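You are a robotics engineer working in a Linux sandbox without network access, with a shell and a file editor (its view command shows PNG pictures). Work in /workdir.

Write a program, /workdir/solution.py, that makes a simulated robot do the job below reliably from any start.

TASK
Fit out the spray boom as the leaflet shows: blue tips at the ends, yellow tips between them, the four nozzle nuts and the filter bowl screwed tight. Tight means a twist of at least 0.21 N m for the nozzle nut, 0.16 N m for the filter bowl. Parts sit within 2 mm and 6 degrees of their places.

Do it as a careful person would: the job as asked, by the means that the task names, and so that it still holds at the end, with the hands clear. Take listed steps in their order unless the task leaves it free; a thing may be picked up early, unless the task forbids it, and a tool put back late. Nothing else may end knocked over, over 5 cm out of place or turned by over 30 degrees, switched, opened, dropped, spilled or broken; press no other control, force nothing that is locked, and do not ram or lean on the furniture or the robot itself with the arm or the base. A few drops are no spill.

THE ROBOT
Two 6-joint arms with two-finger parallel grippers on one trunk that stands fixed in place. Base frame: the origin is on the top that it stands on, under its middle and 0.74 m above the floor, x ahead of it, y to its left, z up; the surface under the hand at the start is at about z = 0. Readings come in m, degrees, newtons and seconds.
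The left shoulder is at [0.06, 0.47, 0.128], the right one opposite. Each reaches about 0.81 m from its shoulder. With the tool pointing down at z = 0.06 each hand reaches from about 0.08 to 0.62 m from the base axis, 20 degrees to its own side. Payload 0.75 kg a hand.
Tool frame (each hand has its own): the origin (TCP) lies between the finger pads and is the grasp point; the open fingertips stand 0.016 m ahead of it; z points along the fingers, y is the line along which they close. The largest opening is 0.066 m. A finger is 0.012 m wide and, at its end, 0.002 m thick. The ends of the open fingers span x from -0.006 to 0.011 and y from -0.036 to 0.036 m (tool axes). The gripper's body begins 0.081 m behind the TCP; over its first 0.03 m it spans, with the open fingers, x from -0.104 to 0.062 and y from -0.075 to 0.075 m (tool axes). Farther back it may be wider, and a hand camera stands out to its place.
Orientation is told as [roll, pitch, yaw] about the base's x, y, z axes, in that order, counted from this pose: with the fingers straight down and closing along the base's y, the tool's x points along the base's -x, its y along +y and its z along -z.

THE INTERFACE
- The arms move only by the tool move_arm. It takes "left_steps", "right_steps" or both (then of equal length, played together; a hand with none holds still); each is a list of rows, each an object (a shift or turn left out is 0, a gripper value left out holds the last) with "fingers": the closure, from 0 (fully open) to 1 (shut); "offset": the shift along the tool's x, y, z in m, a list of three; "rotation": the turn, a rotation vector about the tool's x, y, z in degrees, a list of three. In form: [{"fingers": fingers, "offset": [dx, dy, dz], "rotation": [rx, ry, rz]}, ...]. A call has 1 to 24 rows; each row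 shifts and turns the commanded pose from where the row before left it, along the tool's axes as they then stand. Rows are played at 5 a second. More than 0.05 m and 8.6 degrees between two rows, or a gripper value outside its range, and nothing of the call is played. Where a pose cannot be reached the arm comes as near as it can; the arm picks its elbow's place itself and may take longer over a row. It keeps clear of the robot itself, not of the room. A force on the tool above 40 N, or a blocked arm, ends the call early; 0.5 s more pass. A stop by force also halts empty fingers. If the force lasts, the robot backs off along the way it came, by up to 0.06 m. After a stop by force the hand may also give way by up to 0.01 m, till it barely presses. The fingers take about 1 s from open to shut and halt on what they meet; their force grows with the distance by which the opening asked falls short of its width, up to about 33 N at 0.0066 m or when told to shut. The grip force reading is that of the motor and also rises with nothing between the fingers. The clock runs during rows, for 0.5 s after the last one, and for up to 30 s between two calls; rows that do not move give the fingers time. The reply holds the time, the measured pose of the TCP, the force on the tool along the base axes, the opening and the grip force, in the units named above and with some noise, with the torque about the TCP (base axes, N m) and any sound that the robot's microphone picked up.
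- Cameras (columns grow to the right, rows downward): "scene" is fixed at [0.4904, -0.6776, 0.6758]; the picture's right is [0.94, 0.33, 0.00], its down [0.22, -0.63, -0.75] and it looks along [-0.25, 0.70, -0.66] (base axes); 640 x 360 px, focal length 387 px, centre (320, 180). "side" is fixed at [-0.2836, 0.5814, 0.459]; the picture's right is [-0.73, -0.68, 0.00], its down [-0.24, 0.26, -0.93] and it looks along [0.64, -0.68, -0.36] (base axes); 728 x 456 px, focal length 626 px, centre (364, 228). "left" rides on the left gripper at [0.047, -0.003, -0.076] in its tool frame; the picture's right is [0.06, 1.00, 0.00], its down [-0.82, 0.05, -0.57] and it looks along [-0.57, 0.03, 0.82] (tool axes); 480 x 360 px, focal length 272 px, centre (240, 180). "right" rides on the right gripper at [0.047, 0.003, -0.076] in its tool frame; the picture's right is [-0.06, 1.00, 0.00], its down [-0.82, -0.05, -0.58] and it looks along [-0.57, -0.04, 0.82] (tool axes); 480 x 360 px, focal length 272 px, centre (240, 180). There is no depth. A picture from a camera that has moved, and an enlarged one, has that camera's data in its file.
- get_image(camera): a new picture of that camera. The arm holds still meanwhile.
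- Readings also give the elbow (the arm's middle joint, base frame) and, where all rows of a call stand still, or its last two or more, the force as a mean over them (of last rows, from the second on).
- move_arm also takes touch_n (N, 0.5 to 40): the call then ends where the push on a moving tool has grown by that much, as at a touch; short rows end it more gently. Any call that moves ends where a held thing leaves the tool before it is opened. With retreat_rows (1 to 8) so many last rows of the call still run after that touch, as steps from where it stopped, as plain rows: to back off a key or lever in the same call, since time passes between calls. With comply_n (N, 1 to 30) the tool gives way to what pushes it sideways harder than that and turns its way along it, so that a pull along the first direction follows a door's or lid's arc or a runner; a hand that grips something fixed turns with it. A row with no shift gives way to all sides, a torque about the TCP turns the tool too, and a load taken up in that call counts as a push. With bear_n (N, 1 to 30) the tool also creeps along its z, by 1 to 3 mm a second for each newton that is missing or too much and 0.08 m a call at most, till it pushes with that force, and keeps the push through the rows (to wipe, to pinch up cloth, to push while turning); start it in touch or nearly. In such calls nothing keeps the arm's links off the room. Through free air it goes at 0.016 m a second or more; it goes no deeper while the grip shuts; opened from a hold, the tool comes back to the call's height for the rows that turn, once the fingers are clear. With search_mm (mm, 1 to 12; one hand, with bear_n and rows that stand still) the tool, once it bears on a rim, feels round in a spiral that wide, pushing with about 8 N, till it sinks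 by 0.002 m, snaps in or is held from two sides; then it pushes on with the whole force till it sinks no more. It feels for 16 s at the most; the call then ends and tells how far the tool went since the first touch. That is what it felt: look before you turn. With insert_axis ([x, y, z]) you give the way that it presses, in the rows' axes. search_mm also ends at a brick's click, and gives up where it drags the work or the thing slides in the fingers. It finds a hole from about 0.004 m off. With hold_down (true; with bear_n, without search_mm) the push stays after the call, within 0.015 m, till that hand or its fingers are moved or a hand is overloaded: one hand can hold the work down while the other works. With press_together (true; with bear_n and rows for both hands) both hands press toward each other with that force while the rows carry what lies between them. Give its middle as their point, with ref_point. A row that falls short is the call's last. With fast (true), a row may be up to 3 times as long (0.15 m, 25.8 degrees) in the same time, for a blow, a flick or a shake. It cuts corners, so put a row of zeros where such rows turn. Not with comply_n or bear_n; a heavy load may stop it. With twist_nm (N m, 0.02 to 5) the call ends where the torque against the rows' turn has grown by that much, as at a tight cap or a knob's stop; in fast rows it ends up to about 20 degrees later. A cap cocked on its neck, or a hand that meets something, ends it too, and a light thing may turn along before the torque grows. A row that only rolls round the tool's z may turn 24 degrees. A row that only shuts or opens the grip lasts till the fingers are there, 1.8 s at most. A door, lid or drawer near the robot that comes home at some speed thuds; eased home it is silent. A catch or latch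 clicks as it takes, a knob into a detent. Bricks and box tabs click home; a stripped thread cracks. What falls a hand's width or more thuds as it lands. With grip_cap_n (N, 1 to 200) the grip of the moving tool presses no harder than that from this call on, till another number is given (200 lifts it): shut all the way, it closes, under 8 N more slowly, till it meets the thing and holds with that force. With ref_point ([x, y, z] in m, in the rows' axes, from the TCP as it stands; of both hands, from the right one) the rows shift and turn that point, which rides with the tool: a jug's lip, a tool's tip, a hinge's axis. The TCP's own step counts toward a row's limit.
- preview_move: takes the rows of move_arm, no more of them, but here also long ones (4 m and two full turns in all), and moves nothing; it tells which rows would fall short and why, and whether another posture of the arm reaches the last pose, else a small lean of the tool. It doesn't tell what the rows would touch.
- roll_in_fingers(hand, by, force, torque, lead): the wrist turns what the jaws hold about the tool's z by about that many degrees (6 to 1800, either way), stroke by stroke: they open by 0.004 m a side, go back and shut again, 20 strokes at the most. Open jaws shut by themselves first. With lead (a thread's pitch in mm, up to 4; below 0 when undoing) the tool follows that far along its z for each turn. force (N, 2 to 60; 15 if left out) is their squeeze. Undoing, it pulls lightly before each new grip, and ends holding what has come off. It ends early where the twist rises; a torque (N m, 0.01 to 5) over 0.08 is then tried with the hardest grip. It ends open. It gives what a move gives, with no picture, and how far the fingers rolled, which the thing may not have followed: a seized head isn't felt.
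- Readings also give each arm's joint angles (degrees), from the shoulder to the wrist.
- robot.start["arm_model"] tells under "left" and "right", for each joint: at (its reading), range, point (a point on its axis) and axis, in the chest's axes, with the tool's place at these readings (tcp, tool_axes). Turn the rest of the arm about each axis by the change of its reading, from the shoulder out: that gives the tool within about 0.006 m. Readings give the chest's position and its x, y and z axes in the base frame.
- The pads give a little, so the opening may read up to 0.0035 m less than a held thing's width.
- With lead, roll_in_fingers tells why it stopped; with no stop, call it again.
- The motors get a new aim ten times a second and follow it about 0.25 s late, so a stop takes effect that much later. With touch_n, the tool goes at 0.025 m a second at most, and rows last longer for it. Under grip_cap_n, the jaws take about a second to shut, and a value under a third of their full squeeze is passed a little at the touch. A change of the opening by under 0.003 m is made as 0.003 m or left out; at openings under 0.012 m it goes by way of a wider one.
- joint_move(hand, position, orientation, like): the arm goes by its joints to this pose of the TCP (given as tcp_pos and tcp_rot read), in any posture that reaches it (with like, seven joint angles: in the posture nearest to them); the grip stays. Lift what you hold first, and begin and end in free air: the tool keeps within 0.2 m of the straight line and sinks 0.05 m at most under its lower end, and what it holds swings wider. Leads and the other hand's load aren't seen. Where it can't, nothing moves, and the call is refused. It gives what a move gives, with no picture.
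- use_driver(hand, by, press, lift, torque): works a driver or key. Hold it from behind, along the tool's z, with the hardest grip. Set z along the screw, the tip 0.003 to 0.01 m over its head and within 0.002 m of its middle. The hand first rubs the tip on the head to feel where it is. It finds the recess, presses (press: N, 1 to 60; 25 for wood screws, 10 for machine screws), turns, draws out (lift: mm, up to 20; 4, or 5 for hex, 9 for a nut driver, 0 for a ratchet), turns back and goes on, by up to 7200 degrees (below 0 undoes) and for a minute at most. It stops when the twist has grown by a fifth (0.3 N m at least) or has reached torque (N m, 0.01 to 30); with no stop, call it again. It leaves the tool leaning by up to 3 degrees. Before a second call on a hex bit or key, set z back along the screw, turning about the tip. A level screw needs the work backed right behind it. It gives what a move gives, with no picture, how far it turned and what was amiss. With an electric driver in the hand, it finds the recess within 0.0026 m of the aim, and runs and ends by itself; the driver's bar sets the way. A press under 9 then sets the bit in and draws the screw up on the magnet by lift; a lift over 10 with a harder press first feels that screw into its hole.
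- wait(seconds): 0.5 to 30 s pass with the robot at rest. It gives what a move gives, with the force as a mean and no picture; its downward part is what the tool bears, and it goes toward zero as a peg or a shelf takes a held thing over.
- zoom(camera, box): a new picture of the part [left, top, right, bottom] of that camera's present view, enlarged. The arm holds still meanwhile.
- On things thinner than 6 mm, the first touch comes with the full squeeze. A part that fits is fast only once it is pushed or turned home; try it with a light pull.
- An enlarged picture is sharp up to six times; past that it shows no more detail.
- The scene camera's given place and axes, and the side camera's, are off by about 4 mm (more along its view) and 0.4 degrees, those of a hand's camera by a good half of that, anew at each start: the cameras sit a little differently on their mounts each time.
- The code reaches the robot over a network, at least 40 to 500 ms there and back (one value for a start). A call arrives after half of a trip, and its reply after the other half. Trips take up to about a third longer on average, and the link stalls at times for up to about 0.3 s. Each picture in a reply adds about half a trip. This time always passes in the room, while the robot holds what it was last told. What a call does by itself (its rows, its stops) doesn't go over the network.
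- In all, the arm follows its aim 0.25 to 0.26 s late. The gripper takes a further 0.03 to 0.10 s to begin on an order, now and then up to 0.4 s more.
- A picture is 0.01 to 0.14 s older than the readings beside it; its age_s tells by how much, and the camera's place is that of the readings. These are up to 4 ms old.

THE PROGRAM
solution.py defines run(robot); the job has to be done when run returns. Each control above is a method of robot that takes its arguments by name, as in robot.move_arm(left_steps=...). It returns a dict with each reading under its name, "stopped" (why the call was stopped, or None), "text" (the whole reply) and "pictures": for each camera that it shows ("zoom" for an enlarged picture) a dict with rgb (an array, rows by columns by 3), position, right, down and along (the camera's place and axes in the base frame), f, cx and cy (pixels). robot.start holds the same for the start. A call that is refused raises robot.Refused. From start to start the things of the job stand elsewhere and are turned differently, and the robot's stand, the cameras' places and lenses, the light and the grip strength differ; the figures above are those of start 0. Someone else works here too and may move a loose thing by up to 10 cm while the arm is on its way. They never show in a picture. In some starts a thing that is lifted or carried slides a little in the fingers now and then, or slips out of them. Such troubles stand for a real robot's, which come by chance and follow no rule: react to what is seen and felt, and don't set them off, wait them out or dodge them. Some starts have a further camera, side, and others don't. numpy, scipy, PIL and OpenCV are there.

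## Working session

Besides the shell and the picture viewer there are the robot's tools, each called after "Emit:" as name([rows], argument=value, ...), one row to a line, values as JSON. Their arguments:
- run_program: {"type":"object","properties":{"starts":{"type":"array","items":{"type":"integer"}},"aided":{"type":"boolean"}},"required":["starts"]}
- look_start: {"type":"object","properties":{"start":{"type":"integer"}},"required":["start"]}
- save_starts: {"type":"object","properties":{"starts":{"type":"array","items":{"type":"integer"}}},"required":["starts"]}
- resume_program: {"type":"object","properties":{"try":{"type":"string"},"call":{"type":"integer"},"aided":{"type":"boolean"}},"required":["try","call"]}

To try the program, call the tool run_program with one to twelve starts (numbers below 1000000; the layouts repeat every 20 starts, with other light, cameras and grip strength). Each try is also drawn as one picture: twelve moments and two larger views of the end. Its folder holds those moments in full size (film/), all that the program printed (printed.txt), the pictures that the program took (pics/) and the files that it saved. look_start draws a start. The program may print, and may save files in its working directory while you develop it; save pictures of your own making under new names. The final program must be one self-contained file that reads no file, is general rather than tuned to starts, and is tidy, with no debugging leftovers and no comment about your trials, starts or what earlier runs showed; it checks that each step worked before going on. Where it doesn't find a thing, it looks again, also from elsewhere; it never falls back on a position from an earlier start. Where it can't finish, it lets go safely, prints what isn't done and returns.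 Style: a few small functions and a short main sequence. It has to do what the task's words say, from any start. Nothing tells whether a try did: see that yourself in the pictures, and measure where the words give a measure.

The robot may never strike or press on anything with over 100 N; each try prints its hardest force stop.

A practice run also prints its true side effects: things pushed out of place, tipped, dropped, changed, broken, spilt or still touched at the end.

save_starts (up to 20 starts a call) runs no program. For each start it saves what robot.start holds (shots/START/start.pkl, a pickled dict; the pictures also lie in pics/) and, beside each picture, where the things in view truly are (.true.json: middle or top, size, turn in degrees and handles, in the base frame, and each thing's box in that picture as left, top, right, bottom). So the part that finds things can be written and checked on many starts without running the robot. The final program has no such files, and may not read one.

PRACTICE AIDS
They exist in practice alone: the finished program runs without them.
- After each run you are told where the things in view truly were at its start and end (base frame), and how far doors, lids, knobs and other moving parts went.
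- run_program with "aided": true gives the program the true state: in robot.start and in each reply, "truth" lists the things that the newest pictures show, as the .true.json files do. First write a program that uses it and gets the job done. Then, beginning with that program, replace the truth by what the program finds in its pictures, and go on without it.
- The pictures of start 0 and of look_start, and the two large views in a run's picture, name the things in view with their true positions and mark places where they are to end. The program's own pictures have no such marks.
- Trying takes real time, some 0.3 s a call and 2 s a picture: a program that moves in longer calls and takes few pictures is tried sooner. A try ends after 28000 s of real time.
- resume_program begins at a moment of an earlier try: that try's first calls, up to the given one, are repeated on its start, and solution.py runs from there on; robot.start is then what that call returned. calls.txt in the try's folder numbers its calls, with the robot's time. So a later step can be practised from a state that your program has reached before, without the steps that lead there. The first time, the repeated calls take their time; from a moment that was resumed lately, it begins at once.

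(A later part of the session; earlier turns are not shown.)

```bash
cd /workdir && cat src/d_arm.py; cat exp/dev.py; cat build.py; cat rec.py; cat ts2.py; cat ts.py
```

```text
# ---------------------------------------------------------------- the arms

JOINTS = [0, 1, 3, 4, 5, 6]
SLACK = np.array([0.12, 0.7, 0.45, 0.12, 0.25, 0.15]) * DEG
STIFFNESS = 370
FULL_OPENING = 0.066
CRUISE = 0.16


class Chain:
    """One arm's joints, from the model that the robot gives."""

    def __init__(self, start, name):
        model, chest = start["arm_model"][name], np.array(start["chest position"])
        self.home = np.radians(model["at"])[JOINTS]
        self.points, self.axes = np.array(model["point"])[JOINTS] + chest, unit(np.array(model["axis"])[JOINTS])
        self.tool = pose(chest + model["tcp"], Rotation.from_matrix(np.transpose(model["tool_axes"])).as_matrix())
        self.shoulder, elbow, wrist = self.points[[1, 2, 4]]
        self.span, self.hand = norm(elbow - self.shoulder) + norm(wrist - elbow), norm(self.tool[:3, 3] - wrist)

    def forward(self, angles):
        """The tool's pose at these angles, and how it moves with each of them."""
        frame, axes, points = np.eye(4), [], []
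        for axis, point, angle in zip(self.axes, self.points, angles - self.home):
            axes.append(frame[:3, :3] @ axis)
            points.append(carry(frame, point))
            spin = turn(axis * angle)
            frame = frame @ pose(point - spin @ point, spin)
        frame = frame @ self.tool
        return frame, np.c_[np.cross(axes, frame[:3, 3] - points), axes].T

    def solve(self, goal, angles):
        """The angles near the given ones that bring the tool nearest to the goal."""
        for _ in range(40):
            frame, slopes = self.forward(angles)
            step = np.linalg.solve(slopes.T @ slopes + 1e-5 * np.eye(6), slopes.T @ gap(frame, goal))
            angles = angles + step / max(1, np.abs(step).max() / 0.4)
            if np.abs(step).max() < 1e-5:
                break
        return angles

    def posture(self, goal):
        """The angles for a pose, with the elbow up and the wrist bent forward."""
        wrist, angles = self.wrist(goal), self.home.copy()
        angles[0] = np.arctan2(wrist[1], wrist[0]) * self.axes[0, 2]
        frame, slopes = self.forward(angles)
        angles[5] += gap(frame, goal)[3:] @ slopes[3:, 5]
        angles = self.solve(goal, angles)
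        angles[5] = (angles[5] + np.pi) % (2 * np.pi) - np.pi
        return angles

    def wrist(self, tools):
        return tools[..., :3, 3] - self.hand * tools[..., :3, 2] - self.shoulder

    def strain(self, tools):
        """The cost of each pose: it grows as the arm stretches, and is infinite out of reach."""
        wrist = self.wrist(tools)
        stretch = norm(wrist, axis=-1) / self.span
        side = unit(np.cross(UP, wrist))
        forearm = wrist - np.cross(unit(wrist), side) * self.span * np.sqrt(np.maximum(1 - stretch ** 2, 0))[..., None]
        hinge, bend = np.cross(forearm, tools[..., :3, 2]), degrees_between(forearm, tools[..., :3, 2])
        within = ((stretch < 0.975) & (norm(wrist[..., :2], axis=-1) > 0.2) & (bend > 20) & (bend < 116)
                  & (degrees_between(hinge, side) < 80) & (degrees_between(hinge, tools[..., :3, 1]) < 160))
        return np.where(within, 0.5 * np.exp((stretch - 0.975) / 0.02), np.inf)

    def drawn_in(self, tool):
        """The pose, shifted toward the shoulder if it is out of reach."""
        wrist = self.wrist(tool)
        beyond = norm(wrist[:2]) - np.sqrt((0.98 * self.span) ** 2 - wrist[2] ** 2)
        return pose(-max(beyond, 0) * unit(wrist * [1, 1, 0])) @ tool


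def camera_frame(picture):
    axes = np.c_[picture["right"], picture["down"], picture["along"]]
    return pose(picture["position"], Rotation.from_matrix(axes).as_matrix())


def zoom_box(picture, points):
    """The part of a camera's picture that holds these points of its frame, with a margin."""
    size = np.array(picture["rgb"].shape[1::-1])
    pixels = points[:, :2] / points[:, 2:] * picture["f"] + [picture["cx"], picture["cy"]]
    half = size / 2 * np.clip(((np.ptp(pixels, axis=0) + 70) / size).max(), 0.3, 1)
    middle = np.clip((pixels.min(0) + pixels.max(0)) / 2, half, size - half)
    return np.r_[middle - half, middle + half].astype(int).tolist()


class Arm:
    """An arm, moved in terms of where its tool truly is.

    That differs from its reading by a bias in each joint and a small remaining error.
    The part that it holds is kept in the tool's frame.
    """

    def __init__(self, robot, name):
        self.robot, self.name, self.chain = robot, name, Chain(robot.start, name)
        self.side = np.sign(self.chain.shoulder[1])
        self.note(robot.start)
        self.aim, self.first_picture = self.chain.forward(self.angles)[0], robot.start["pictures"][name]
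        self.mount = self.given_mount = inv(self.aim) @ camera_frame(self.first_picture)
        self.gains = white_balance(self.first_picture)
        self.bias, self.error, self.play, self.bend = np.zeros((4, 6))
        self.held, self.origin, self.shut = None, None, False

    @property
    def tool(self):
        return nudged(self.chain.forward(self.angles + self.bias)[0], self.error)

    @property
    def load(self):
        return Part(self.held.kind, self.tool @ self.held.frame)

    def note(self, reply):
        axes = Rotation.from_euler("xyz", reply[self.name + "_tcp_rot"], degrees=True).as_matrix()
        reading = pose(reply[self.name + "_tcp_pos"], axes @ POINTING_DOWN)
        self.angles = self.chain.solve(reading, np.radians(reply[self.name + "_joint angles"])[JOINTS])
        self.opening, self.force = reply[self.name + "_width"], reply[self.name + "_wrist_force"][2]
        self.twist = reply[self.name + "_torque"][2]

    def correct(self, tool, angles):
        """Take note that the tool was seen to be at this pose when the joints read these angles."""
        reading, slopes = self.chain.forward(angles)
        weighed = slopes.T / np.repeat([5 * MM, 0.5 * DEG], 3) ** 2
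        self.bias = np.linalg.solve(weighed @ slopes + np.eye(6) / (2 * DEG) ** 2, weighed @ gap(reading, tool))
        self.error = gap(self.chain.forward(angles + self.bias)[0], tool)

    def play_rows(self, rows):
        reply = self.robot.move_arm(**{self.name + "_steps": rows})
        self.note(reply)
        if reply["stopped"]:
            self.aim = self.chain.forward(self.angles)[0]
            self.play, self.bend = np.zeros((2, 6))
            raise Trouble(f"the {self.name} arm was stopped: {reply['stopped']}")

    def send(self, aims):
        for first in range(0, len(aims), 24):
            batch = aims[first:first + 24]
            steps = inv([self.aim] + batch[:-1]) @ batch
            before, self.aim = self.aim, batch[-1]
            try:
                self.play_rows([{"offset": step[:3, 3].tolist(), "rotation": (turn_vector(step[:3, :3]) / DEG).tolist()}
                                for step in steps])
            except self.robot.Refused as refusal:
                self.aim = before
                raise Trouble(f"the {self.name} arm refused to move: {refusal}") from refusal

    def line(self, goal, stride):
        """Poses on the straight way to the goal, easing in and out, with the wrist inside its range."""
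        start, first, last = self.tool, self.angles + self.bias, self.chain.posture(goal)
        swept = np.abs(last - first)[[0, 3, 4, 5]].sum()
        count = int(1.6 * max(norm(gap(start, goal)[:3]) / stride, swept / (7 * DEG))) + 1
        return [pose((start + share * (goal - start))[:3, 3], self.chain.forward(first + share * (last - first))[0][:3, :3])
                for share in (1 - np.cos(np.arange(1, count + 1) / count * np.pi)) / 2]

    def go(self, goal, stride=0.03):
        """Move in a straight line. Each joint is sent ahead by its sag and by its slack."""
        angles = self.angles + self.bias
        lead = self.chain.solve(self.aim, self.angles) - angles - SLACK * self.play
        aims, self.bend = [], np.zeros(6)
        for frame in self.line(self.chain.drawn_in(goal), stride):
            before, angles = angles, self.chain.solve(nudged(self.chain.drawn_in(frame), -self.error), angles)
            self.play = np.clip(self.play + (angles - before) / (0.02 * DEG), -1, 1)
            aims.append(self.chain.forward(angles + lead + SLACK * self.play)[0])
        self.send(aims)

    def rise(self, height=CRUISE):
        if self.tool[2, 3] < height - 0.01:
            self.go(raised(self.tool, height - self.tool[2, 3]), 0.02)

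    def travel(self, goal):
        """Go to above a pose, over everything on the table."""
        self.rise()
        self.go(raised(goal, max(CRUISE - goal[2, 3], 0)))

    def park(self):
        if self.side * self.tool[1, 3] < 0.38:
            self.travel(down(0.28, self.side * 0.42, 0.2))

    def sink(self, point, target, force, steer_above=-1.0):
        """Sink in small steps till a point of the tool is at the target or the tool pushes with that force.

        Sinking keeps the joints sliding, so the point can be steered finely. What a step falls
        short by is turned into a straight downward push, which stays on till unload.
        """
        slopes = self.chain.forward(self.angles)[1]
        give = slopes @ slopes[2] / STIFFNESS
        stride, lean = min(2 * MM, 4 * give[2]), give / give[2] - np.r_[UP, 0, 0, 0]
        at, push, short, forces = carry(self.tool, point), 0, 0, [self.force]
        while at[2] > target[2] + stride / 3 and push < force and self.force < 31 and len(forces) < 80:
            step = np.r_[0.55 * (target - at)[:2] * (at[2] > steer_above), -stride, 0, 0, 0] - short * lean
            self.send([nudged(self.aim, step)])
            before, at = at, carry(self.tool, point)
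            short = stride - (before - at)[2]
            self.bend = self.bend + short * give / give[2]
            push = self.force - min(np.median(forces[:4]), 9)
            forces.append(self.force)

    def unload(self):
        if self.bend[2] > 0:
            self.send([nudged(self.aim, self.bend * share) for share in (0.5, 1)])
        self.bend = np.zeros(6)

    def roll(self, degrees, lead=0.0):
        """Turn about the tool's axis, going forward by lead for each full turn."""
        shares = np.linspace(0, degrees, int(abs(degrees) / 22) + 2)[1:]
        self.send([self.aim @ pose(lead * share / 360 * UP, turn(share * DEG * UP)) for share in shares])

    def fingers(self, opening):
        self.shut = opening == 0
        self.play_rows([{"fingers": float(np.clip(1 - opening / FULL_OPENING, 0, 1))}])

    def look(self, around=None):
        """A picture from the hand's camera, enlarged round the given points if there are any."""
        if around is None:
            picture = self.robot.get_image(camera=self.name)["pictures"][self.name]
        else:
            box = zoom_box(self.first_picture, carry(inv(self.tool @ self.mount), around))
            picture = self.robot.zoom(camera=self.name, box=box)["pictures"]["zoom"]
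        self.angles = self.chain.solve(camera_frame(picture) @ inv(self.given_mount), self.angles)
        view = View(picture, self.tool @ self.mount, self.gains)
        for corners in finger_pair(np.vstack([FINGERTIP, FINGER_ROOT]), self.opening):
            view = view.hiding(carry(self.tool, corners))
        return view

    def find_mount(self):
        """Find the camera's true place on the hand from where it sees the fingertips."""
        self.fingers(0.02)
        view = self.look(carry(self.tool, np.vstack(finger_pair(FINGERTIP[:4], self.opening))))
        view.camera, view.hidden = self.given_mount, 0 * view.hidden
        fit = fit_edges([view], lambda view, tool: finger_edges(view, tool, self.opening), np.eye(4),
                        [3 * MM] * 3 + [0] * 3, 8 * MM)
        if fit.score > 0.6:
            self.mount = inv(fit.frame) @ self.given_mount


import re,sys,pickle,traceback,functools
np.set_printoptions(linewidth=200,suppress=True,precision=1)
KN={'tip strainer':'strainer','blue spray tip':'blue tip','yellow spray tip':'yellow tip','red spray tip':'red tip','nozzle nut':'nut','line filter':'filter','filter bowl':'bowl'}
LOGF=open('log.txt','w'); NPIC=[0]; RB=[None]; BN=[None]
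def log(*a): print(f'[{RB[0].n}]',*a,file=LOGF,flush=True)
_print=print
def print(*a,**k):
    _print(*a,**k)
    if 'file' not in k: _print(f'[{RB[0].n}] >>>',*a,file=LOGF,flush=True)
def show(view,shapes,txt=''):
    im=(255*(np.clip(view.rgb[:,:,::-1],0,255)/255.)**.7).astype(np.uint8).copy()
    for sh in shapes:
        for u in view.project(outline(view,sh)[0]): cv2.circle(im,tuple(np.round((u-.5)*16).astype(int)),11,(255,0,255),-1,cv2.LINE_AA,4)
    cv2.putText(im,f'{NPIC[0]} {txt}',(4,28),0,.45,(0,255,255),1)
    cv2.imwrite(f'd{NPIC[0]:03d}.jpg',im); NPIC[0]+=1; return f'd{NPIC[0]-1}'
class Counting:
    def __init__(s,r): s.r=r; s.n=0; s.start=r.start; s.Refused=r.Refused; s.truth=[]; s.last=None; s.keys=set()
    def __getattr__(s,k):
        def f(**kw):
            s.n+=1; r=getattr(s.r,k)(**kw)
            if k=='move_arm':
                s.last=r
                for l in r['text'].splitlines():
                    key=re.sub(r'[-+0-9.]+','',l)[:28]
                    if key not in s.keys or re.search('sound|short|thud|click|hear|crack',l.lower()): s.keys.add(key); log('TEXT',l[:200])
            if r.get('truth'): s.truth=r['truth']
            return r
        return f
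def near_truth(kind,p):
    T=[t for t in RB[0].truth if KN.get(t['name'])==kind]
    if not T: return ''
    t=min(T,key=lambda t:norm(np.array(t['centre'])-p)); return f"truth {np.array(t['centre'][:2])*1000} foot {t['foot_top_z'][0]*1000:.0f} tilt {t['tilt']}"
def yp(T): return '%.0f/%.0f/%.0f'%tuple(Rotation.from_matrix(T[:3,:3]@POINTING_DOWN).as_euler('ZYX',degrees=True))
_fit_shape=fit_shape; _search_shape=search_shape
def fit_shape(views,shape,*a):
    f=_fit_shape(views,shape,*a)
    if sys._getframe(1).f_code.co_name in('<genexpr>','check_hold'): RB[0].fits.append((f,views,shape))
    return f
def search_shape(views,shape,frame,spread,reach,pivot,rings):
    f=_search_shape(views,shape,frame,spread,reach,pivot,rings); fr=sys._getframe(1); who=fr.f_code.co_name
    if who in('pick','localise'):
        d=[show(v,[placed(shape,f.frame)],f'{who} {f.score:.2f}') for v in views]
        log('   fit',who,f.change[:3]*1000,f.change[3:]/DEG,f'{f.score:.2f}',f.count,*d,*((f.frame[:3,3]*1000,near_truth(fr.f_locals['part'].kind,f.frame[:3,3])) if who=='pick' else ()))
    else: RB[0].fits.append((f,views,shape))
    return f
def wrap(name,after=None,before=None,cls=None):
    f=getattr(cls,name) if cls else globals()[name]
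    def g(*a,**k):
        if name in('check_hold','part_on_seat'): RB[0].fits=[]
        b=before(*a,**k) if before else None
        try: r=f(*a,**k)
        except Trouble:
            if name=='check_hold': after(None,b,*a,**k)
            raise
        if after: after(r,b,*a,**k)
        return r
    setattr(cls,name,g) if cls else globals().__setitem__(name,g)
def a_hold(r,b,arm,view,reach):
    (o,v,sh),(n,_,_)=RB[0].fits; h=arm.held.frame
    log('   hold',h[:3,3]*1000,'axis',h[:2,2]/DEG,'refit',(n.frame-o.frame)[:3,3]*1000,(n.frame-o.frame)[:2,2]/DEG,f'{o.score:.2f}/{o.count} {n.score:.2f}/{n.count} w{arm.opening*1000:.1f}',show(v[0],[placed(sh,h)],'hold'),'est',arm.load.frame[:3,3]*1000,f'{arm.load.tilt:.1f}',near_truth(arm.held.kind,arm.load.middle))
wrap('check_hold',a_hold)
def a_height(r,b,bench,arm,kind,y):
    f,v,sh=max(RB[0].fits,key=lambda t:t[0].count); seat=bench.seat(y)
    log('  height',kind,(f.frame-seat)[:3,3]*1000,f'{f.score:.2f} share {RB[0].share:.2f}',bool(r),show(v[0],[placed(sh,f.frame)],'height'),near_truth(kind,f.frame[:3,3]))
wrap('part_on_seat',a_height)
wrap('sink',lambda r,b,arm,point,target,force,*a:log('   sink',f'{b[0]:.1f}->{carry(arm.tool,point)[2]*1000:.1f} (to {target[2]*1000:.1f})','off',(carry(arm.tool,point)-target)[:2]*1000,f'F {b[1]}->{arm.force} lim {force} bend {arm.bend[2]*1000:.1f} steps {RB[0].n-b[2]}',yp(arm.tool)),lambda arm,point,*a:(carry(arm.tool,point)[2]*1000,arm.force,RB[0].n),Arm)
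def a_go(r,b,arm,goal,*a):
    g=gap(arm.tool,arm.chain.drawn_in(goal))
    if norm(g[:3])>.009 or norm(g[3:])>3*DEG: log('   go missed',goal[:3,3]*1000,yp(goal),g[:3]*1000,g[3:]/DEG)
wrap('go',a_go,None,Arm)
TW=[]
def a_roll(r,b,arm,deg,lead=0):
    if lead: TW.append(f"{'.' if deg<5 else ''}{arm.twist*100:.0f}"+(f"({turn_vector(arm.chain.forward(arm.angles)[0][:3,:3].T@arm.aim[:3,:3])[2]/DEG:.1f})" if arm.twist>.14 else ''))
wrap('roll',a_roll,None,Arm)
def b_fingers(arm,o):
    if TW: log('    twist',*TW,'at',arm.tool[:3,3]*1000,'F',RB[0].last[arm.name+'_wrist_force'],'w',arm.opening,'g',RB[0].last[arm.name+'_gripper_force']); TW.clear()
wrap('fingers',None,b_fingers,Arm)
wrap('plan',lambda m,b,bench,kind,seat:log(' plan',kind,m.arm.name,f'{m.cost:.1f}',m.part.middle*1000,f'tilt {m.part.tilt:.0f} merit {m.part.merit:.2f}',yp(m.part.frame@m.grip),*(('put',m.put[0][:3,3]*1000,yp(m.put[1])) if m.put else ())))
def a_survey(r,b,bench):
    log('survey',len(bench.loose),'; '.join(f'{p.kind} {p.middle[0]*1000:.0f},{p.middle[1]*1000:.0f} {p.merit:.2f}'+(f' t{p.tilt:.0f}' if p.tilt>1 else '') for p in sorted(bench.loose,key=lambda p:p.kind)))
    cv2.imwrite(f'ground{bench.surveys}.png',cv2.applyColorMap(np.uint8(np.sqrt(bench.ground/.27)*255),cv2.COLORMAP_VIRIDIS)[::-1,::-1])
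wrap('survey',a_survey,None,Bench)
wrap('find_boom',lambda r,b,bench:log('boom',bench.boom[:3,3]*1000,turn_vector(bench.boom[:3,:3])/DEG,[(a.bias/DEG,a.error[:3]*1000,(a.mount-a.given_mount)[:3,3]*1000) for a in bench.arms]),None,Bench)
def ckpt(bench,stage,kind,y):
    d=dict(bench.__dict__); d['arms']=[{k:(v.__dict__ if k in('chain','held') and v else v) for k,v in a.__dict__.items() if k!='robot'} for a in bench.arms]
    for k in('loose',): d[k]=[p.__dict__ for p in d[k]]
    pickle.dump((RB[0].n,d),open(f'ck{RB[0].n}.pkl','wb')); log('=====',('','put','secure')[stage],kind,y,'clock',RB[0].last['clock'] if RB[0].last else 0)
wrap('take_step',None,ckpt)
wrap('share',lambda r,b,*a:setattr(RB[0],'share',r),None,View)
wrap('check_tip',lambda r,b,bench,view,y:any('tip' in k and p==y for k,p in bench.fitted()) and log(f'   tipshare {RB[0].share:.2f}'))
wrap('load_offset',lambda r,b,bench,arm,y:log('   offset',(arm.load.frame-bench.seat(y))[:3,3]*1000,f'tilt {arm.load.tilt:.1f}'))
def restore(robot):
    import base64
    robot.n,d=pickle.loads(base64.b64decode(STATE)); b=Bench.__new__(Bench); b.__dict__.update(d); b.arms=[]
    for k in('loose',): setattr(b,k,[Part(**p) for p in d[k]])
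    for x in d['arms']:
        a=Arm.__new__(Arm); a.__dict__.update(x); a.chain=Chain.__new__(Chain); a.chain.__dict__.update(x['chain']); a.robot=robot; b.arms.append(a)
    return b
_run=run
def run(robot):
    RB[0]=robot=Counting(robot); robot.fits=[]
    if 'STATE' in globals():
        b=restore(robot); g=globals(); g['Bench']=lambda r:b
        def once(): del b.survey
        b.survey=once; g['STEPS']=open_steps(b)[:g.get('NSTEPS',99)]
    if 'ONLY' in globals(): globals()['STEPS']=ONLY
    try: _run(robot)
    except Exception: log(traceback.format_exc()); raise
    log('end',robot.last['clock'])
import sys,glob
s=''.join(open(f).read() for f in sorted(glob.glob('/workdir/src/[a-y]_*.py')))
import base64
for f in sys.argv[1:] or ['/workdir/src/z_main.py']:
    s+='STATE=%r\n'%base64.b64encode(open(f,'rb').read()) if f.endswith('.pkl') else open(f).read()
open('/workdir/solution.py','w').write(s)
compile(s,'solution.py','exec')
print(len(s.splitlines()),'lines')
"""offline access to a recorded dev run"""
import re,glob,json,pickle,cv2,numpy as np,os
def lib():
    g={}; exec(''.join(open(f).read() for f in sorted(glob.glob('/workdir/src/[a-y]_*.py'))),g); return g
class Run:
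    def __init__(s,d,G):
        s.d,s.G=d,G; s.log=open(d+'/log.txt').read().splitlines()
        calls=[l.split() for l in open(d+'/calls.txt') if l[0].isdigit()]
        pc=[int(c[0]) for c in calls if c[3] in('zoom','get_image')]
        fs=sorted([f for f in glob.glob(d+'/pics/*.png') if not os.path.basename(f).startswith('000')],key=lambda f:int(os.path.basename(f).split('_')[0]))
        s.pic=dict(zip(pc,fs)); s.n=(len(pc),len(fs))
        s.cks=sorted(int(re.search(r'ck(\d+)',f)[1]) for f in glob.glob(d+'/ck*.pkl'))
    def picture(s,call):
        f=s.pic[call]; j=json.load(open(f[:-4]+'.json')); j['rgb']=cv2.imread(f)[:,:,::-1].copy(); return j
    def bench(s,call):
        G=s.G; c=[k for k in s.cks if k<=call]; c=c[-1] if c else s.cks[0]
        n,d=pickle.load(open(f'{s.d}/ck{c}.pkl','rb')); b=G['Bench'].__new__(G['Bench']); b.__dict__.update(d); b.arms=[]
        b.loose=[G['Part'](**p) for p in d['loose']]
        for x in d['arms']:
            a=G['Arm'].__new__(G['Arm']); a.__dict__.update(x); a.chain=G['Chain'].__new__(G['Chain']); a.chain.__dict__.update(x['chain']); b.arms.append(a)
        return b
    def view(s,call,arm,opening):
        p=s.picture(call)
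        class R:
            def get_image(_,camera): return {'pictures':{camera:p}}
        arm.robot=R(); arm.opening=opening
        arm.angles=arm.chain.posture(s.G['camera_frame'](p)@np.linalg.inv(arm.given_mount))
        return arm.look()
    def side(s,call):
        l=None
        for x in s.log:
            m=re.match(r'\[(\d+)\]  plan .*?(left|right)',x)
            if m and int(m[1])<=call: l=m[2]
        return int(l=='right')
def show(G,view,shapes,txt=''):
    im=(255*(np.clip(view.rgb[:,:,::-1],0,255)/255.)**.7).astype(np.uint8).copy()
    for sh in shapes:
        for u in view.project(G['outline'](view,sh)[0]): cv2.circle(im,tuple(np.round((u-.5)*16).astype(int)),11,(255,0,255),-1,cv2.LINE_AA,4)
    cv2.putText(im,txt,(4,28),0,.45,(0,255,255),1); return im
from ts import *
def probe1(d,call,kind,xy):
    r=Run(d,G); b=r.bench(call); c=max(k for k in r.pic if k<=call); v=r.view(c,b.arms['right' in r.pic[c]],.066); s=KINDS[kind]; u=v.project(np.r_[xy,.01])
    bl=[q for q in blobs(v,s.colour,max(s.width,19)*MM,s.eyes[0]*MM) if norm(q-u)<70]; ps=[spot_part(v,kind,q) for q in bl if v.shows(q)]
    print(c,[((a.middle*1000).round().tolist(),round(float(a.merit),2),round(a.tilt),round(float(b.ground[cell_of(v.on_level(q,s.eyes[0]*MM))]),3)) for a,q in zip(ps,bl)],'|',[(a.kind,(a.middle*1000).round().tolist(),round(float(a.merit),2)) for a in spot_parts(v,b.boom,b.ground) if norm(a.middle[:2]-xy)<.05])
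    x,y=np.clip(u.astype(int),60,[420,300]); k=4
    v2=copy(v); v2.rgb=cv2.resize(v.rgb[y-60:y+60,x-60:x+60],None,fx=k,fy=k,interpolation=cv2.INTER_CUBIC); v2.focal=v.focal*k; v2.centre=(v.centre-[x-60,y-60])*k; v2.hidden=np.zeros((480,480),np.uint8)
    return show(G,v2,[a.shape for a in ps],f'{d[-3:]} {c}')
if __name__=='__main__':
    ims=[probe1('runs/029_start'+a[0],int(a[1]),a[2],np.array(a[3:],float)*MM) for a in (x.split(':') for x in sys.argv[1:])]
    ims+=[0*ims[0]]*(-len(ims)%3); cv2.imwrite('v/a.png',np.vstack([np.hstack(ims[i:i+3]) for i in range(0,len(ims),3)]))
from tl import *
import itertools
def survey_views(r,call):
    """the ten pictures up to this call"""
    b=r.bench(call); cs=[c for c in sorted(r.pic) if c<=call][-10:]
    return b,[(c,r.view(c,b.arms['right' in r.pic[c]],.066)) for c in cs]
def probe(d,call,kind,xy,out):
    r=Run(d,G); b,V=survey_views(r,call); ims=[]; ground=ground_heights([v for c,v in V]); s=KINDS[kind]; p=np.r_[xy,.012]
    for c,v in V:
        u=v.project(p)
        if not v.shows(u,0) and not ((u>0).all() and (u<[480,360]).all()): continue
        bl=[q for q in blobs(v,s.colour,max(s.width,19)*MM,s.eyes[0]*MM) if norm(q-u)<45]
        ps=[spot_part(v,kind,q) for q in bl]
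        print(c,u.round(),[(q.round().tolist(),round(float(ground[cell_of(v.on_level(q,s.eyes[0]*MM))]),3),round(float(a.merit),2),round(a.tilt)) for q,a in zip(bl,ps)])
        im=show(G,v,[a.shape for a in ps]); m=np.uint8(v.colour(s.colour)*255)[...,None].repeat(3,2); x,y=np.clip(u.astype(int),60,[420,300])
        ims.append(cv2.resize(np.vstack([im[y-60:y+60,x-60:x+60],m[y-60:y+60,x-60:x+60]]),None,fx=2,fy=2,interpolation=cv2.INTER_CUBIC))
    return ims
if __name__=='__main__':
    ims=probe('runs/029_start230',int(sys.argv[1]),'bowl',[.395,-.121],0)+probe('runs/029_start221',461,'strainer',[.142,.202],0)+probe('runs/029_start221',387,'strainer',[.375,-.003],0)
    cv2.imwrite('v/a.png',np.hstack(ims[:8]))
```

```bash
cd /workdir && cp -r src old/src4 && sed -i "s#'runs/029_start'+a\[0\]#glob.glob('runs/*_start'+a[0])[-1] if '/' not in a[0] else a[0]#" ts2.py && head -c 300 tl.py; echo; grep -n -E ">>>|plan |survey|=====" runs/032_start250/log.txt | cut -c1-420 | head -70
```

```text
import sys,time; from rec import *
G=lib(); globals().update({k:v for k,v in G.items() if not k.startswith('__') and k not in('show',)})
np.set_printoptions(linewidth=200,suppress=True,precision=1)
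def cases(d):
    r=Run(d,G); held=None; step=None
    for l in r.log:
        m=re.match(r'\[(\d+)\] 
25:[42] survey 17 blue tip 293,-346 0.88; blue tip 333,-248 0.87; bowl 398,-110 0.92 t92; filter 337,-87 0.75; nut 498,242 0.84; nut 416,12 0.82; nut 430,142 0.79; nut 390,79 0.78; red tip 296,-301 0.89; red tip 337,-344 0.86; strainer 282,-122 0.92; strainer 309,63 0.91; strainer 225,305 0.88; strainer 209,180 0.76; strainer 772,-392 0.45 t85; yellow tip 289,-249 0.88; yellow tip 342,-299 0.85
26:[42] ===== put strainer -180 clock 89.1
27:[42]  plan strainer right 0.0 [ 281.7 -121.9   26.6] tilt 0 merit 0.92 0/0/0
28:[44]  plan strainer right 0.0 [ 281.9 -118.6   26.3] tilt 0 merit 0.92 0/0/0
39:[77] ===== secure strainer -180 clock 146.9
47:[111] ===== put strainer 180 clock 175.8
48:[111]  plan strainer left 0.1 [225.3 305.2  26.4] tilt 0 merit 0.88 -15/0/0
49:[116]  plan strainer left 0.0 [225.2 300.7  27.7] tilt 0 merit 0.88 -15/0/0
51:[121]  plan strainer left 0.0 [225.2 300.7  27.7] tilt 0 merit 0.88 -15/0/0
52:[124]  plan strainer left 0.1 [309.4  62.9  30.6] tilt 0 merit 0.91 0/0/0
53:[126]  plan strainer left 0.0 [309.   61.4  30.2] tilt 0 merit 0.83 0/0/0
64:[164] ===== secure strainer 180 clock 246.8
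72:[199] ===== put strainer -60 clock 278.2
73:[199]  plan strainer left 3.0 [209.3 180.4  26.2] tilt 0 merit 0.76 60/0/0 put [275.  -0.   0.] 15/0/0
74:[203] >>> Setback: no strainer is within reach
75:[226] survey 15 blue tip 304,-340 0.87; blue tip 343,-243 0.86; bowl 400,-106 0.93 t92; filter 340,-80 0.70; nut 424,18 0.92; nut 489,228 0.78; nut 390,73 0.76; nut 426,134 0.75; red tip 302,-293 0.80; red tip 345,-329 0.50; strainer 209,177 0.76; strainer 149,299 0.73 t85; strainer 233,-261 0.44 t85; yellow tip 298,-236 0.86; yellow tip 346,-290 0.86
76:[226] ===== put strainer -60 clock 333.5
80:[231]  plan strainer left 3.0 [209.3 177.2  24.9] tilt 0 merit 0.76 60/0/0 put [300.  -0.   0.] 0/0/0
81:[237]  plan strainer left 8.5 [148.5 299.2   9.9] tilt 85 merit 0.73 16/35/-0 put [325. -25.   0.] -90/-50/-0
82:[239]  plan strainer left 8.1 [147.5 302.6   9.3] tilt 85 merit 0.80 18/35/0 put [325. -25.   0.] -90/-50/-0
88:[286]  plan strainer right 0.2 [325. -25.  26.] tilt 0 merit 1.00 0/0/0
89:[292]  plan strainer right 0.0 [323.  -28.8  27.2] tilt 0 merit 0.94 -15/0/0
100:[332] ===== secure strainer -60 clock 512.8
108:[364] ===== put strainer 60 clock 542.1
109:[364]  plan strainer right 13.5 [ 233.3 -261.2    8.3] tilt 85 merit 0.44 -95/25/0 put [ 100. -200.    0.] 0/-60/0
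110:[368] >>> Setback: no loose strainer is in sight
111:[392] survey 13 blue tip 297,-344 0.90; blue tip 332,-244 0.89; bowl 394,-113 0.94 t92; filter 342,-75 0.71; nut 489,228 0.79; nut 426,134 0.78; nut 413,9 0.77; nut 387,73 0.76; red tip 341,-342 0.89; red tip 290,-291 0.54; strainer 209,177 0.66; yellow tip 339,-293 0.88; yellow tip 294,-242 0.85
112:[392] ===== put strainer 60 clock 603.5
116:[399]  plan strainer left 2.3 [209.4 177.   24.7] tilt 0 merit 0.66 60/0/0
117:[403] >>> Setback: no loose strainer is in sight
118:[424] survey 13 blue tip 294,-342 0.88; blue tip 339,-244 0.87; bowl 395,-111 0.93 t92; filter 344,-75 0.71; nut 417,16 0.87; nut 390,76 0.80; nut 429,139 0.79; nut 491,238 0.78; red tip 292,-294 0.85; red tip 338,-340 0.77; strainer 208,179 0.71; yellow tip 295,-246 0.88; yellow tip 336,-288 0.79
119:[424] ===== put strainer 60 clock 685.9
123:[432]  plan strainer left 1.5 [207.7 179.3  26. ] tilt 0 merit 0.71 60/0/0
124:[436] >>> Setback: no loose strainer is in sight
125:[458] survey 13 blue tip 295,-341 0.86; blue tip 336,-243 0.86; bowl 395,-110 0.93 t92; filter 342,-75 0.72; nut 418,14 0.92; nut 389,78 0.81; nut 497,238 0.79; nut 433,139 0.79; red tip 293,-293 0.86; red tip 339,-335 0.65; strainer 208,179 0.76; yellow tip 296,-245 0.88; yellow tip 340,-290 0.83
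126:[458] ===== put strainer 60 clock 771.3
130:[466]  plan strainer left 0.9 [208.2 179.4  26. ] tilt 0 merit 0.76 60/0/0
131:[470] >>> Setback: no loose strainer is in sight
132:[491] survey 13 blue tip 297,-344 0.90; blue tip 333,-244 0.89; bowl 394,-113 0.95 t92; filter 342,-76 0.71; nut 432,138 0.79; nut 496,237 0.79; nut 392,76 0.79; nut 417,13 0.75; red tip 341,-342 0.89; red tip 295,-295 0.88; strainer 208,179 0.76; yellow tip 339,-293 0.89; yellow tip 294,-242 0.85
133:[491] ===== put strainer 60 clock 856.2
137:[498]  plan strainer left 0.8 [208.1 179.   26.2] tilt 0 merit 0.76 60/0/0
138:[502] >>> Setback: no loose strainer is in sight
139:[523] survey 13 blue tip 294,-342 0.88; blue tip 339,-244 0.88; bowl 395,-110 0.93 t92; filter 343,-75 0.75; nut 417,16 0.86; nut 431,140 0.79; nut 495,239 0.78; nut 390,78 0.78; red tip 338,-340 0.86; red tip 297,-295 0.84; strainer 209,179 0.71; yellow tip 295,-246 0.88; yellow tip 336,-288 0.75
140:[523] ===== put strainer 60 clock 939.8
144:[531]  plan strainer left 1.6 [208.5 179.4  26. ] tilt 0 merit 0.71 60/0/0
145:[535] >>> Setback: no loose strainer is in sight
146:[557] survey 13 blue tip 295,-341 0.86; blue tip 336,-243 0.86; bowl 394,-111 0.92 t92; filter 343,-74 0.74; nut 418,14 0.93; nut 389,78 0.84; nut 429,141 0.79; nut 494,239 0.78; red tip 294,-293 0.86; red tip 339,-335 0.68; strainer 208,180 0.79; yellow tip 294,-244 0.86; yellow tip 340,-290 0.86
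147:[557] ===== put strainer 60 clock 1025.4
151:[565]  plan strainer left 0.4 [208.3 179.5  26.2] tilt 0 merit 0.79 60/0/0
152:[569] >>> Setback: no loose strainer is in sight
153:[590] survey 13 blue tip 297,-344 0.90; blue tip 332,-244 0.89; bowl 394,-113 0.95 t92; filter 342,-75 0.74; nut 431,138 0.79; nut 494,239 0.79; nut 390,79 0.79; nut 416,15 0.78; red tip 336,-341 0.88; red tip 290,-291 0.49; strainer 208,180 0.90; yellow tip 334,-293 0.88; yellow tip 294,-242 0.85
154:[590] ===== put strainer 60 clock 1108.0
158:[597]  plan strainer left 0.3 [208.3 180.   26.5] tilt 0 merit 0.90 60/0/0
159:[601] >>> Setback: no loose strainer is in sight
160:[622] survey 13 blue tip 294,-342 0.88; blue tip 334,-244 0.87; bowl 395,-110 0.93 t92; filter 344,-74 0.75; nut 417,16 0.87; nut 493,239 0.78; nut 389,78 0.78; nut 428,140 0.77; red tip 297,-295 0.89; red tip 338,-340 0.86; strainer 208,179 0.75; yellow tip 295,-246 0.88; yellow tip 341,-293 0.88
161:[622] ===== put strainer 60 clock 1191.1
165:[630]  plan strainer left 1.1 [208.  179.5  25.9] tilt 0 merit 0.75 60/0/0
166:[634] >>> Setback: no loose strainer is in sight
167:[656] survey 14 blue tip 295,-341 0.86; blue tip 336,-243 0.86; bowl 395,-111 0.91 t92; filter 345,-74 0.77; nut 418,14 0.89; nut 389,78 0.86; nut 429,140 0.80; nut 497,239 0.79; red tip 293,-293 0.80; red tip 339,-335 0.64; strainer 208,179 0.78; strainer -27,45 0.46 t85; yellow tip 292,-242 0.79; yellow tip 339,-290 0.77
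168:[656] ===== put strainer 60 clock 1276.3
173:[664]  plan strainer left 0.6 [208.3 179.4  26.1] tilt 0 merit 0.78 60/0/0
174:[668]  plan strainer left 26.0 [-27.2  45.1   9.4] tilt 85 merit 0.46 -5/35/-0 put [100.  193.3   7.2] -165/35/-0
177:[670]  plan strainer left 5.3 [206.7 181.9  26.3] tilt 0 merit 0.47 60/0/0
190:[711] ===== secure strainer 60 clock 1374.2
198:[751] ===== put blue tip -180 clock 1412.0
199:[751]  plan blue tip right 0.1 [ 295.1 -341.4   21.2] tilt 0 merit 0.86 30/0/0
201:[756]  plan blue tip right 0.0 [ 293.1 -341.2   19.7] tilt 0 merit 0.90 30/0/0
212:[797] ===== secure blue tip -180 clock 1474.4
216:[800] ===== put blue tip 180 clock 1475.8
217:[800]  plan blue tip right 2.2 [ 333.5 -242.9   19.8] tilt 0 merit 0.90 0/0/0 put [300.  -0.   0.] 15/0/0
```

```bash
cd /workdir && python3 ts2.py 250:203:strainer:209:180 250:403:strainer:209:180 250:601:strainer:209:180 250:116:strainer:225:303 250:670:strainer:209:180 250:121:strainer:225:303 && sed -n 48,53p runs/032_start250/log.txt | cut -c1-250; sed -n 111,121p runs/032_start250/calls.txt | cut -c1-200
```

```text
203 [([187.0, 160.0, 27.0], 0.22, 0, 0.011), ([220.0, 159.0, 10.0], 0.28, 85, 0.011)] | []
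403 [([185.0, 163.0, 9.0], 0.33, 85, 0.011), ([220.0, 158.0, 10.0], 0.27, 85, 0.011)] | []
601 [([185.0, 162.0, 10.0], 0.34, 85, 0.011), ([209.0, 162.0, 33.0], 0.08, 0, 0.011)] | []
116 [([225.0, 301.0, 28.0], 0.88, 0, 0.0)] | [('strainer', [225.0, 301.0, 28.0], 0.88)]
670 [([186.0, 112.0, 9.0], 0.3, 85, 0.0), ([188.0, 165.0, 10.0], 0.36, 85, 0.0), ([190.0, 152.0, 27.0], 0.22, 0, 0.011), ([196.0, 108.0, 31.0], 0.13, 0, 0.011), ([207.0, 182.0, 26.0], 0.47, 0, 0.011), ([295.0, 154.0, 11.0], 0.29, 85, 0.0)] | [('strainer', [207.0, 182.0, 26.0], 0.47)]
120 [] | []
[111]  plan strainer left 0.1 [225.3 305.2  26.4] tilt 0 merit 0.88 -15/0/0
[116]  plan strainer left 0.0 [225.2 300.7  27.7] tilt 0 merit 0.88 -15/0/0
[120]    fit pick [ 0. -0.  0.] [0. 0. 0.] 0.00 0 d15 [225.2 300.7   1.7] truth [140. 302.] foot -5 tilt 86
[121]  plan strainer left 0.0 [225.2 300.7  27.7] tilt 0 merit 0.88 -15/0/0
[124]  plan strainer left 0.1 [309.4  62.9  30.6] tilt 0 merit 0.91 0/0/0
[126]  plan strainer left 0.0 [309.   61.4  30.2] tilt 0 merit 0.83 0/0/0
111 176.3 s zoom
112 178.0 s move_arm
113 183.5 s move_arm
114 184.4 s move_arm
115 188.6 s move_arm
116 188.8 s get_image
117 191.2 s move_arm
118 192.5 s move_arm
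119 194.9 s move_arm
120 195.1 s zoom
121 197.6 s move_arm
```

View /workdir/v/a.png

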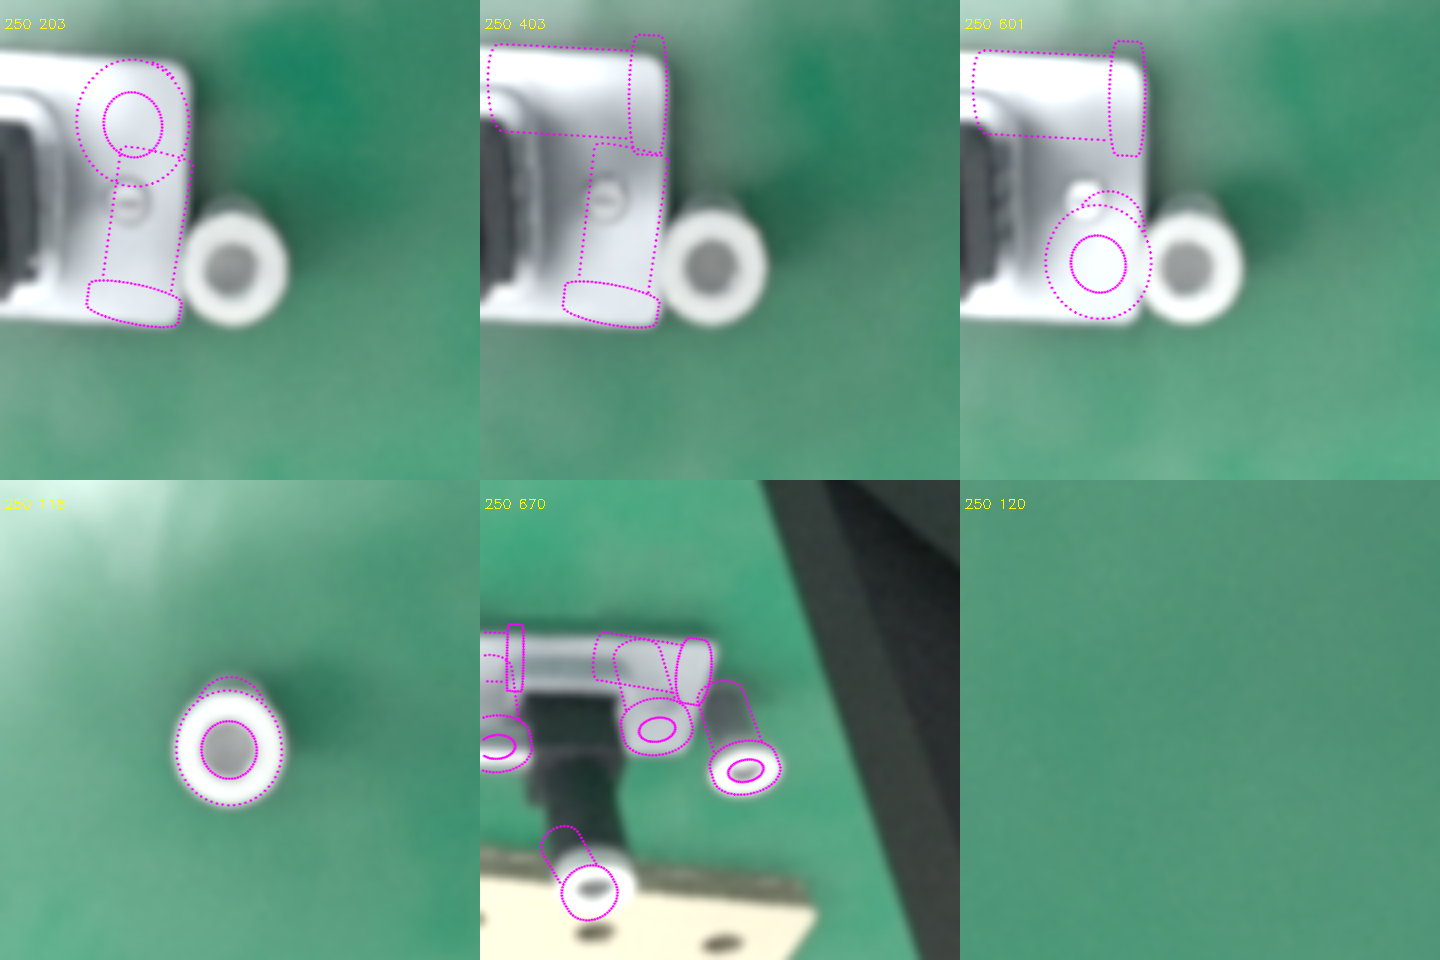

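```bash
cd /workdir && for s in 242 255 258; do echo "--- $s"; grep -n -B3 -E ">>> (Setback|While)" runs/032_start$s/log.txt | grep -v -E "TEXT|^--|survey" | cut -c1-190; done
```

```text
--- 242
94-[296]    fit localise [ 0.1  0.2 -0. ] [-0.1  0.1 -0. ] 0.51 242 d46 d47
95-[296]   height strainer [-0.4  0.8 44.5] 0.83 share 0.77 True d48 truth [ 105. -110.] foot 43 tilt 0
96-[296] ===== put strainer 60 clock 460.8
97:[296] >>> Setback: no loose strainer is in sight
108-[348]    sink 41.5->33.2 (to 17.3) off [-10.1   5.7] F 18.5->15.2 lim 6 bend -4.3 steps 2 -22/26/3
109-[350]    go missed [204.3 -31.1  62.4] -25/26/2 [-18.    9.8  11.3] [1.7 0.5 1.5]
110-[351]    hold [14.6 -1.8 36.7] axis [-48.8  -1.3] refit [0. 0. 0.] [0. 0.] 0.00/0 0.00/0 w0.0 d55 est [196.6 -29.5  23.7] 83.7 truth [188. -54.] foot -5 tilt 86
111:[351] >>> Setback: the strainer is not in the fingers as it should be
115-[387]    fit localise [-0.   0.1 -0.1] [-0.   0.1  0. ] 0.64 244 d57 d58
116-[387]   height strainer [-0.6 -0.5 47. ] 0.28 share 0.44 False d59 truth [188. -54.] foot -5 tilt 86
117-[387]  plan strainer left 9.2 [251.7   2.4  10.1] tilt 85 merit 0.59 47/25/-0 put [325. 200.   0.] 15/-60/0
118:[391] >>> Setback: no loose strainer is in sight
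123-[421]   height strainer [-0.1 -0.2 42.6] 0.25 share 0.80 False d63 truth [188. -54.] foot -5 tilt 86
124-[421]  plan strainer left 4.5 [199.  -44.4  10.4] tilt 85 merit 0.77 24/25/-0 put [300. 200.   0.] 15/-60/0
125-[425]  plan strainer left 14.9 [391.4 178.5   9.7] tilt 85 merit 0.44 85/35/0 put [325. 200.   0.] 0/-50/0
126:[427] >>> Setback: no loose strainer is in sight
130-[458]    fit localise [ 0.   0.3 -0.1] [-0.1  0.1  0. ] 0.62 240 d65 d66
131-[458]   height strainer [-0.2 -0.2 45.5] 0.31 share 0.00 False d67 truth [188. -54.] foot -5 tilt 86
132-[458]  plan strainer left 4.1 [195.7 -44.2   9.8] tilt 85 merit 0.84 22/25/-0 put [300. 200.   0.] 15/-60/0
133:[462] >>> Setback: no loose strainer is in sight
138-[491]   height strainer [ 0.3 -0.2 44.6] 0.26 share 0.34 False d71 truth [188. -54.] foot -5 tilt 86
139-[491]  plan strainer left 22.0 [534.9 216.3  18.4] tilt 85 merit 0.44 -176/15/0 put [343.3 218.3   7.2] 45/15/-0
140-[494]    go missed [534.9 216.3 160. ] 0/0/0 [ 15.9  24.7 -12.1] [ 2.4 -0.8  4. ]
141:[496] >>> Setback: no loose strainer is in sight
332-[1108]    hold [-0.2  0.1 21.7] axis [-1.3 -0.1] refit [ 0.1  0.  -0.5] [ 1.2 -0.1] 0.80/99 0.89/109 w27.4 d193 est [ 94.7 129.8  71.6] 0.2 truth [104. 129.] foot 74 tilt 1
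333-[1108]    fit localise [-1.8  0.4 -0.3] [-0.1  0.   0.8] 0.76 78 d194 d195
334-[1108]    offset [ 1.8  0.1 71.9] tilt 0.2
335:[1109] >>> Setback: the nut does not go into its place
390-[1304]    sink 29.1->22.0 (to 23.0) off [-0.1 -0.8] F 3.5->4.2 lim 6 bend 0.9 steps 4 30/-0/0
391-[1308]    hold [-1.3 -0.2 19.9] axis [1.6 0.2] refit [ 0.1 -2.   0.8] [1.4 0.5] 0.14/18 0.66/87 w27.4 d229 est [198.5  21.4  30.7] 1.4 truth [186.  22.] foot 30 tilt 0
392-[1312]    fit localise [ 8.1  0.  -0.2] [ 1.  -1.9  0.6] 0.54 186 d230
393:[1312] >>> Setback: the yellow tip has left its place
510-[2010]    fit pick [-0.  -0.   0.3] [0. 0. 0.] 0.87 135 d296 [257.7  -2.    7.3] truth [238. -16.] foot -1 tilt 90
513:[2011] >>> Setback: the right arm was stopped: stopped in row 6 (right hand): the force on the tool passed its limit at 40 N (the readings are from after the stop); the commanded pose is
554-[2199]   height filter [ 0.4  1.2 44.5] 0.71 share 0.96 True d321 truth [105. -49.] foot 44 tilt 1
555-[2199] ===== put bowl 0 clock 3621.7
556-[2199]  plan bowl right 6.7 [ 291.1 -121.    15.6] tilt 92 merit 0.63 -35/-52/-0 put [ 200. -125.    0.] -60/40/0
557:[2203] >>> Setback: no loose bowl is in sight
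565-[2245]    fit pick [-4.1 -1.2  0.2] [ 0.   0.  -1.2] 0.57 37 d326 [ 306.3 -142.3   15.2] truth [ 295. -125.] foot -1 tilt 92
566-[2247]    fit pick [ 1.  -0.6 -0.6] [0.  0.  1.7] 0.27 40 d327 [ 307.9 -142.2   14.6] truth [ 295. -125.] foot -1 tilt 92
567-[2248]  plan bowl left 5.3 [ 278.9 -120.7   14. ] tilt 92 merit 0.72 -38/-42/-0 put [ 200. -125.    0.] 60/50/-0
568:[2252] >>> Setback: no loose bowl is in sight
--- 255
86-[256]    fit localise [-0.2  0.3 -0.1] [-0.3 -0.3  0. ] 0.60 190 d41
87-[257]    fit localise [ 0.2 -0.3 -0.3] [0.1 0.3 0. ] 0.57 254 d42 d43
88-[257]   height strainer [ 0.3  1.2 57.8] 0.17 share 0.49 False d44 truth [ 255. -158.] foot 58 tilt 11
89:[257] >>> Setback: the strainer is not on its place
130-[376]    hold [ 4.8 -2.1 28.3] axis [-17.3   4.3] refit [ 1.6  0.5 -0.1] [-8.1 -1.1] 0.09/10 0.67/77 w14.4 d71 est [ 258.6 -154.3   86.4] 7.8 truth [ 257. -161.] foot 86 tilt 8
131-[376]    fit localise [-0.1 -0.2  0.4] [ 0.2  0.1 -0.2] 0.53 312 d72 d73
132-[376]    offset [ 3.   0.6 86. ] tilt 7.6
133:[377] >>> Setback: the strainer does not go into its place
162-[498]    fit localise [-1.  -0.2 -0.3] [-0.1 -0.6 -0. ] 0.64 191 d93
163-[499]    fit localise [ 0.1  0.3 -0.4] [-0.2  0.2  0.1] 0.55 232 d94 d95
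164-[499]   height strainer [ 0.1 -0.2 63.9] 0.95 share 0.20 False d96 truth [255. -40.] foot 62 tilt 1
165:[499] >>> Setback: the strainer is not on its place
168-[530]    fit localise [-0.2  0.1  0.3] [-0.1 -0.1 -0. ] 0.62 194 d97
169-[531]    fit localise [-0.   0.3 -0.4] [-0.1  0.1  0.1] 0.61 272 d98 d99
170-[531]   height strainer [ 0.2 -0.5 63.9] 0.94 share 0.14 False d100 truth [255. -40.] foot 62 tilt 1
171:[531] >>> Setback: no loose strainer is in sight
200-[648]    fit localise [-1.1  0.   0.2] [-0.1  0.  -0.5] 0.61 126 d121 d122
201-[648]   height blue tip [ 1.8  0.2 68.2] 1.00 share 0.97 True d123 truth [ 255. -279.] foot 69 tilt 1
202-[648] ===== put blue tip 180 clock 1040.3
203:[648] >>> Setback: no loose blue tip is in sight
396-[1477]     twist 5 9 7 5 9 8 8 7 -1 4 4 2 at [254.5 -34.6  77.9] F [1.8, 4.7, 0.7] w 0.0277 g 27.3
397-[1492]     twist 5 6 6 8 10 9 6 5 8 7 3 3 at [254.8 -35.   76.9] F [-2.1, -2.1, -0.3] w 0.0277 g 27.2
399:[1510] >>> Setback: the right arm was stopped: stopped in row 1 (right hand): the held thing left the tool; the commanded pose is now the measured one
--- 258
98-[318]    fit localise [ 0.  -0.1  0.1] [0.  0.1 0. ] 0.52 252 d46 d47
99-[318]   height strainer [-0.4  0.6 43.9] 0.87 share 0.75 True d48 truth [ 105. -109.] foot 43 tilt 0
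100-[318] ===== put strainer 60 clock 425.6
101:[318] >>> Setback: no loose strainer is in sight
```

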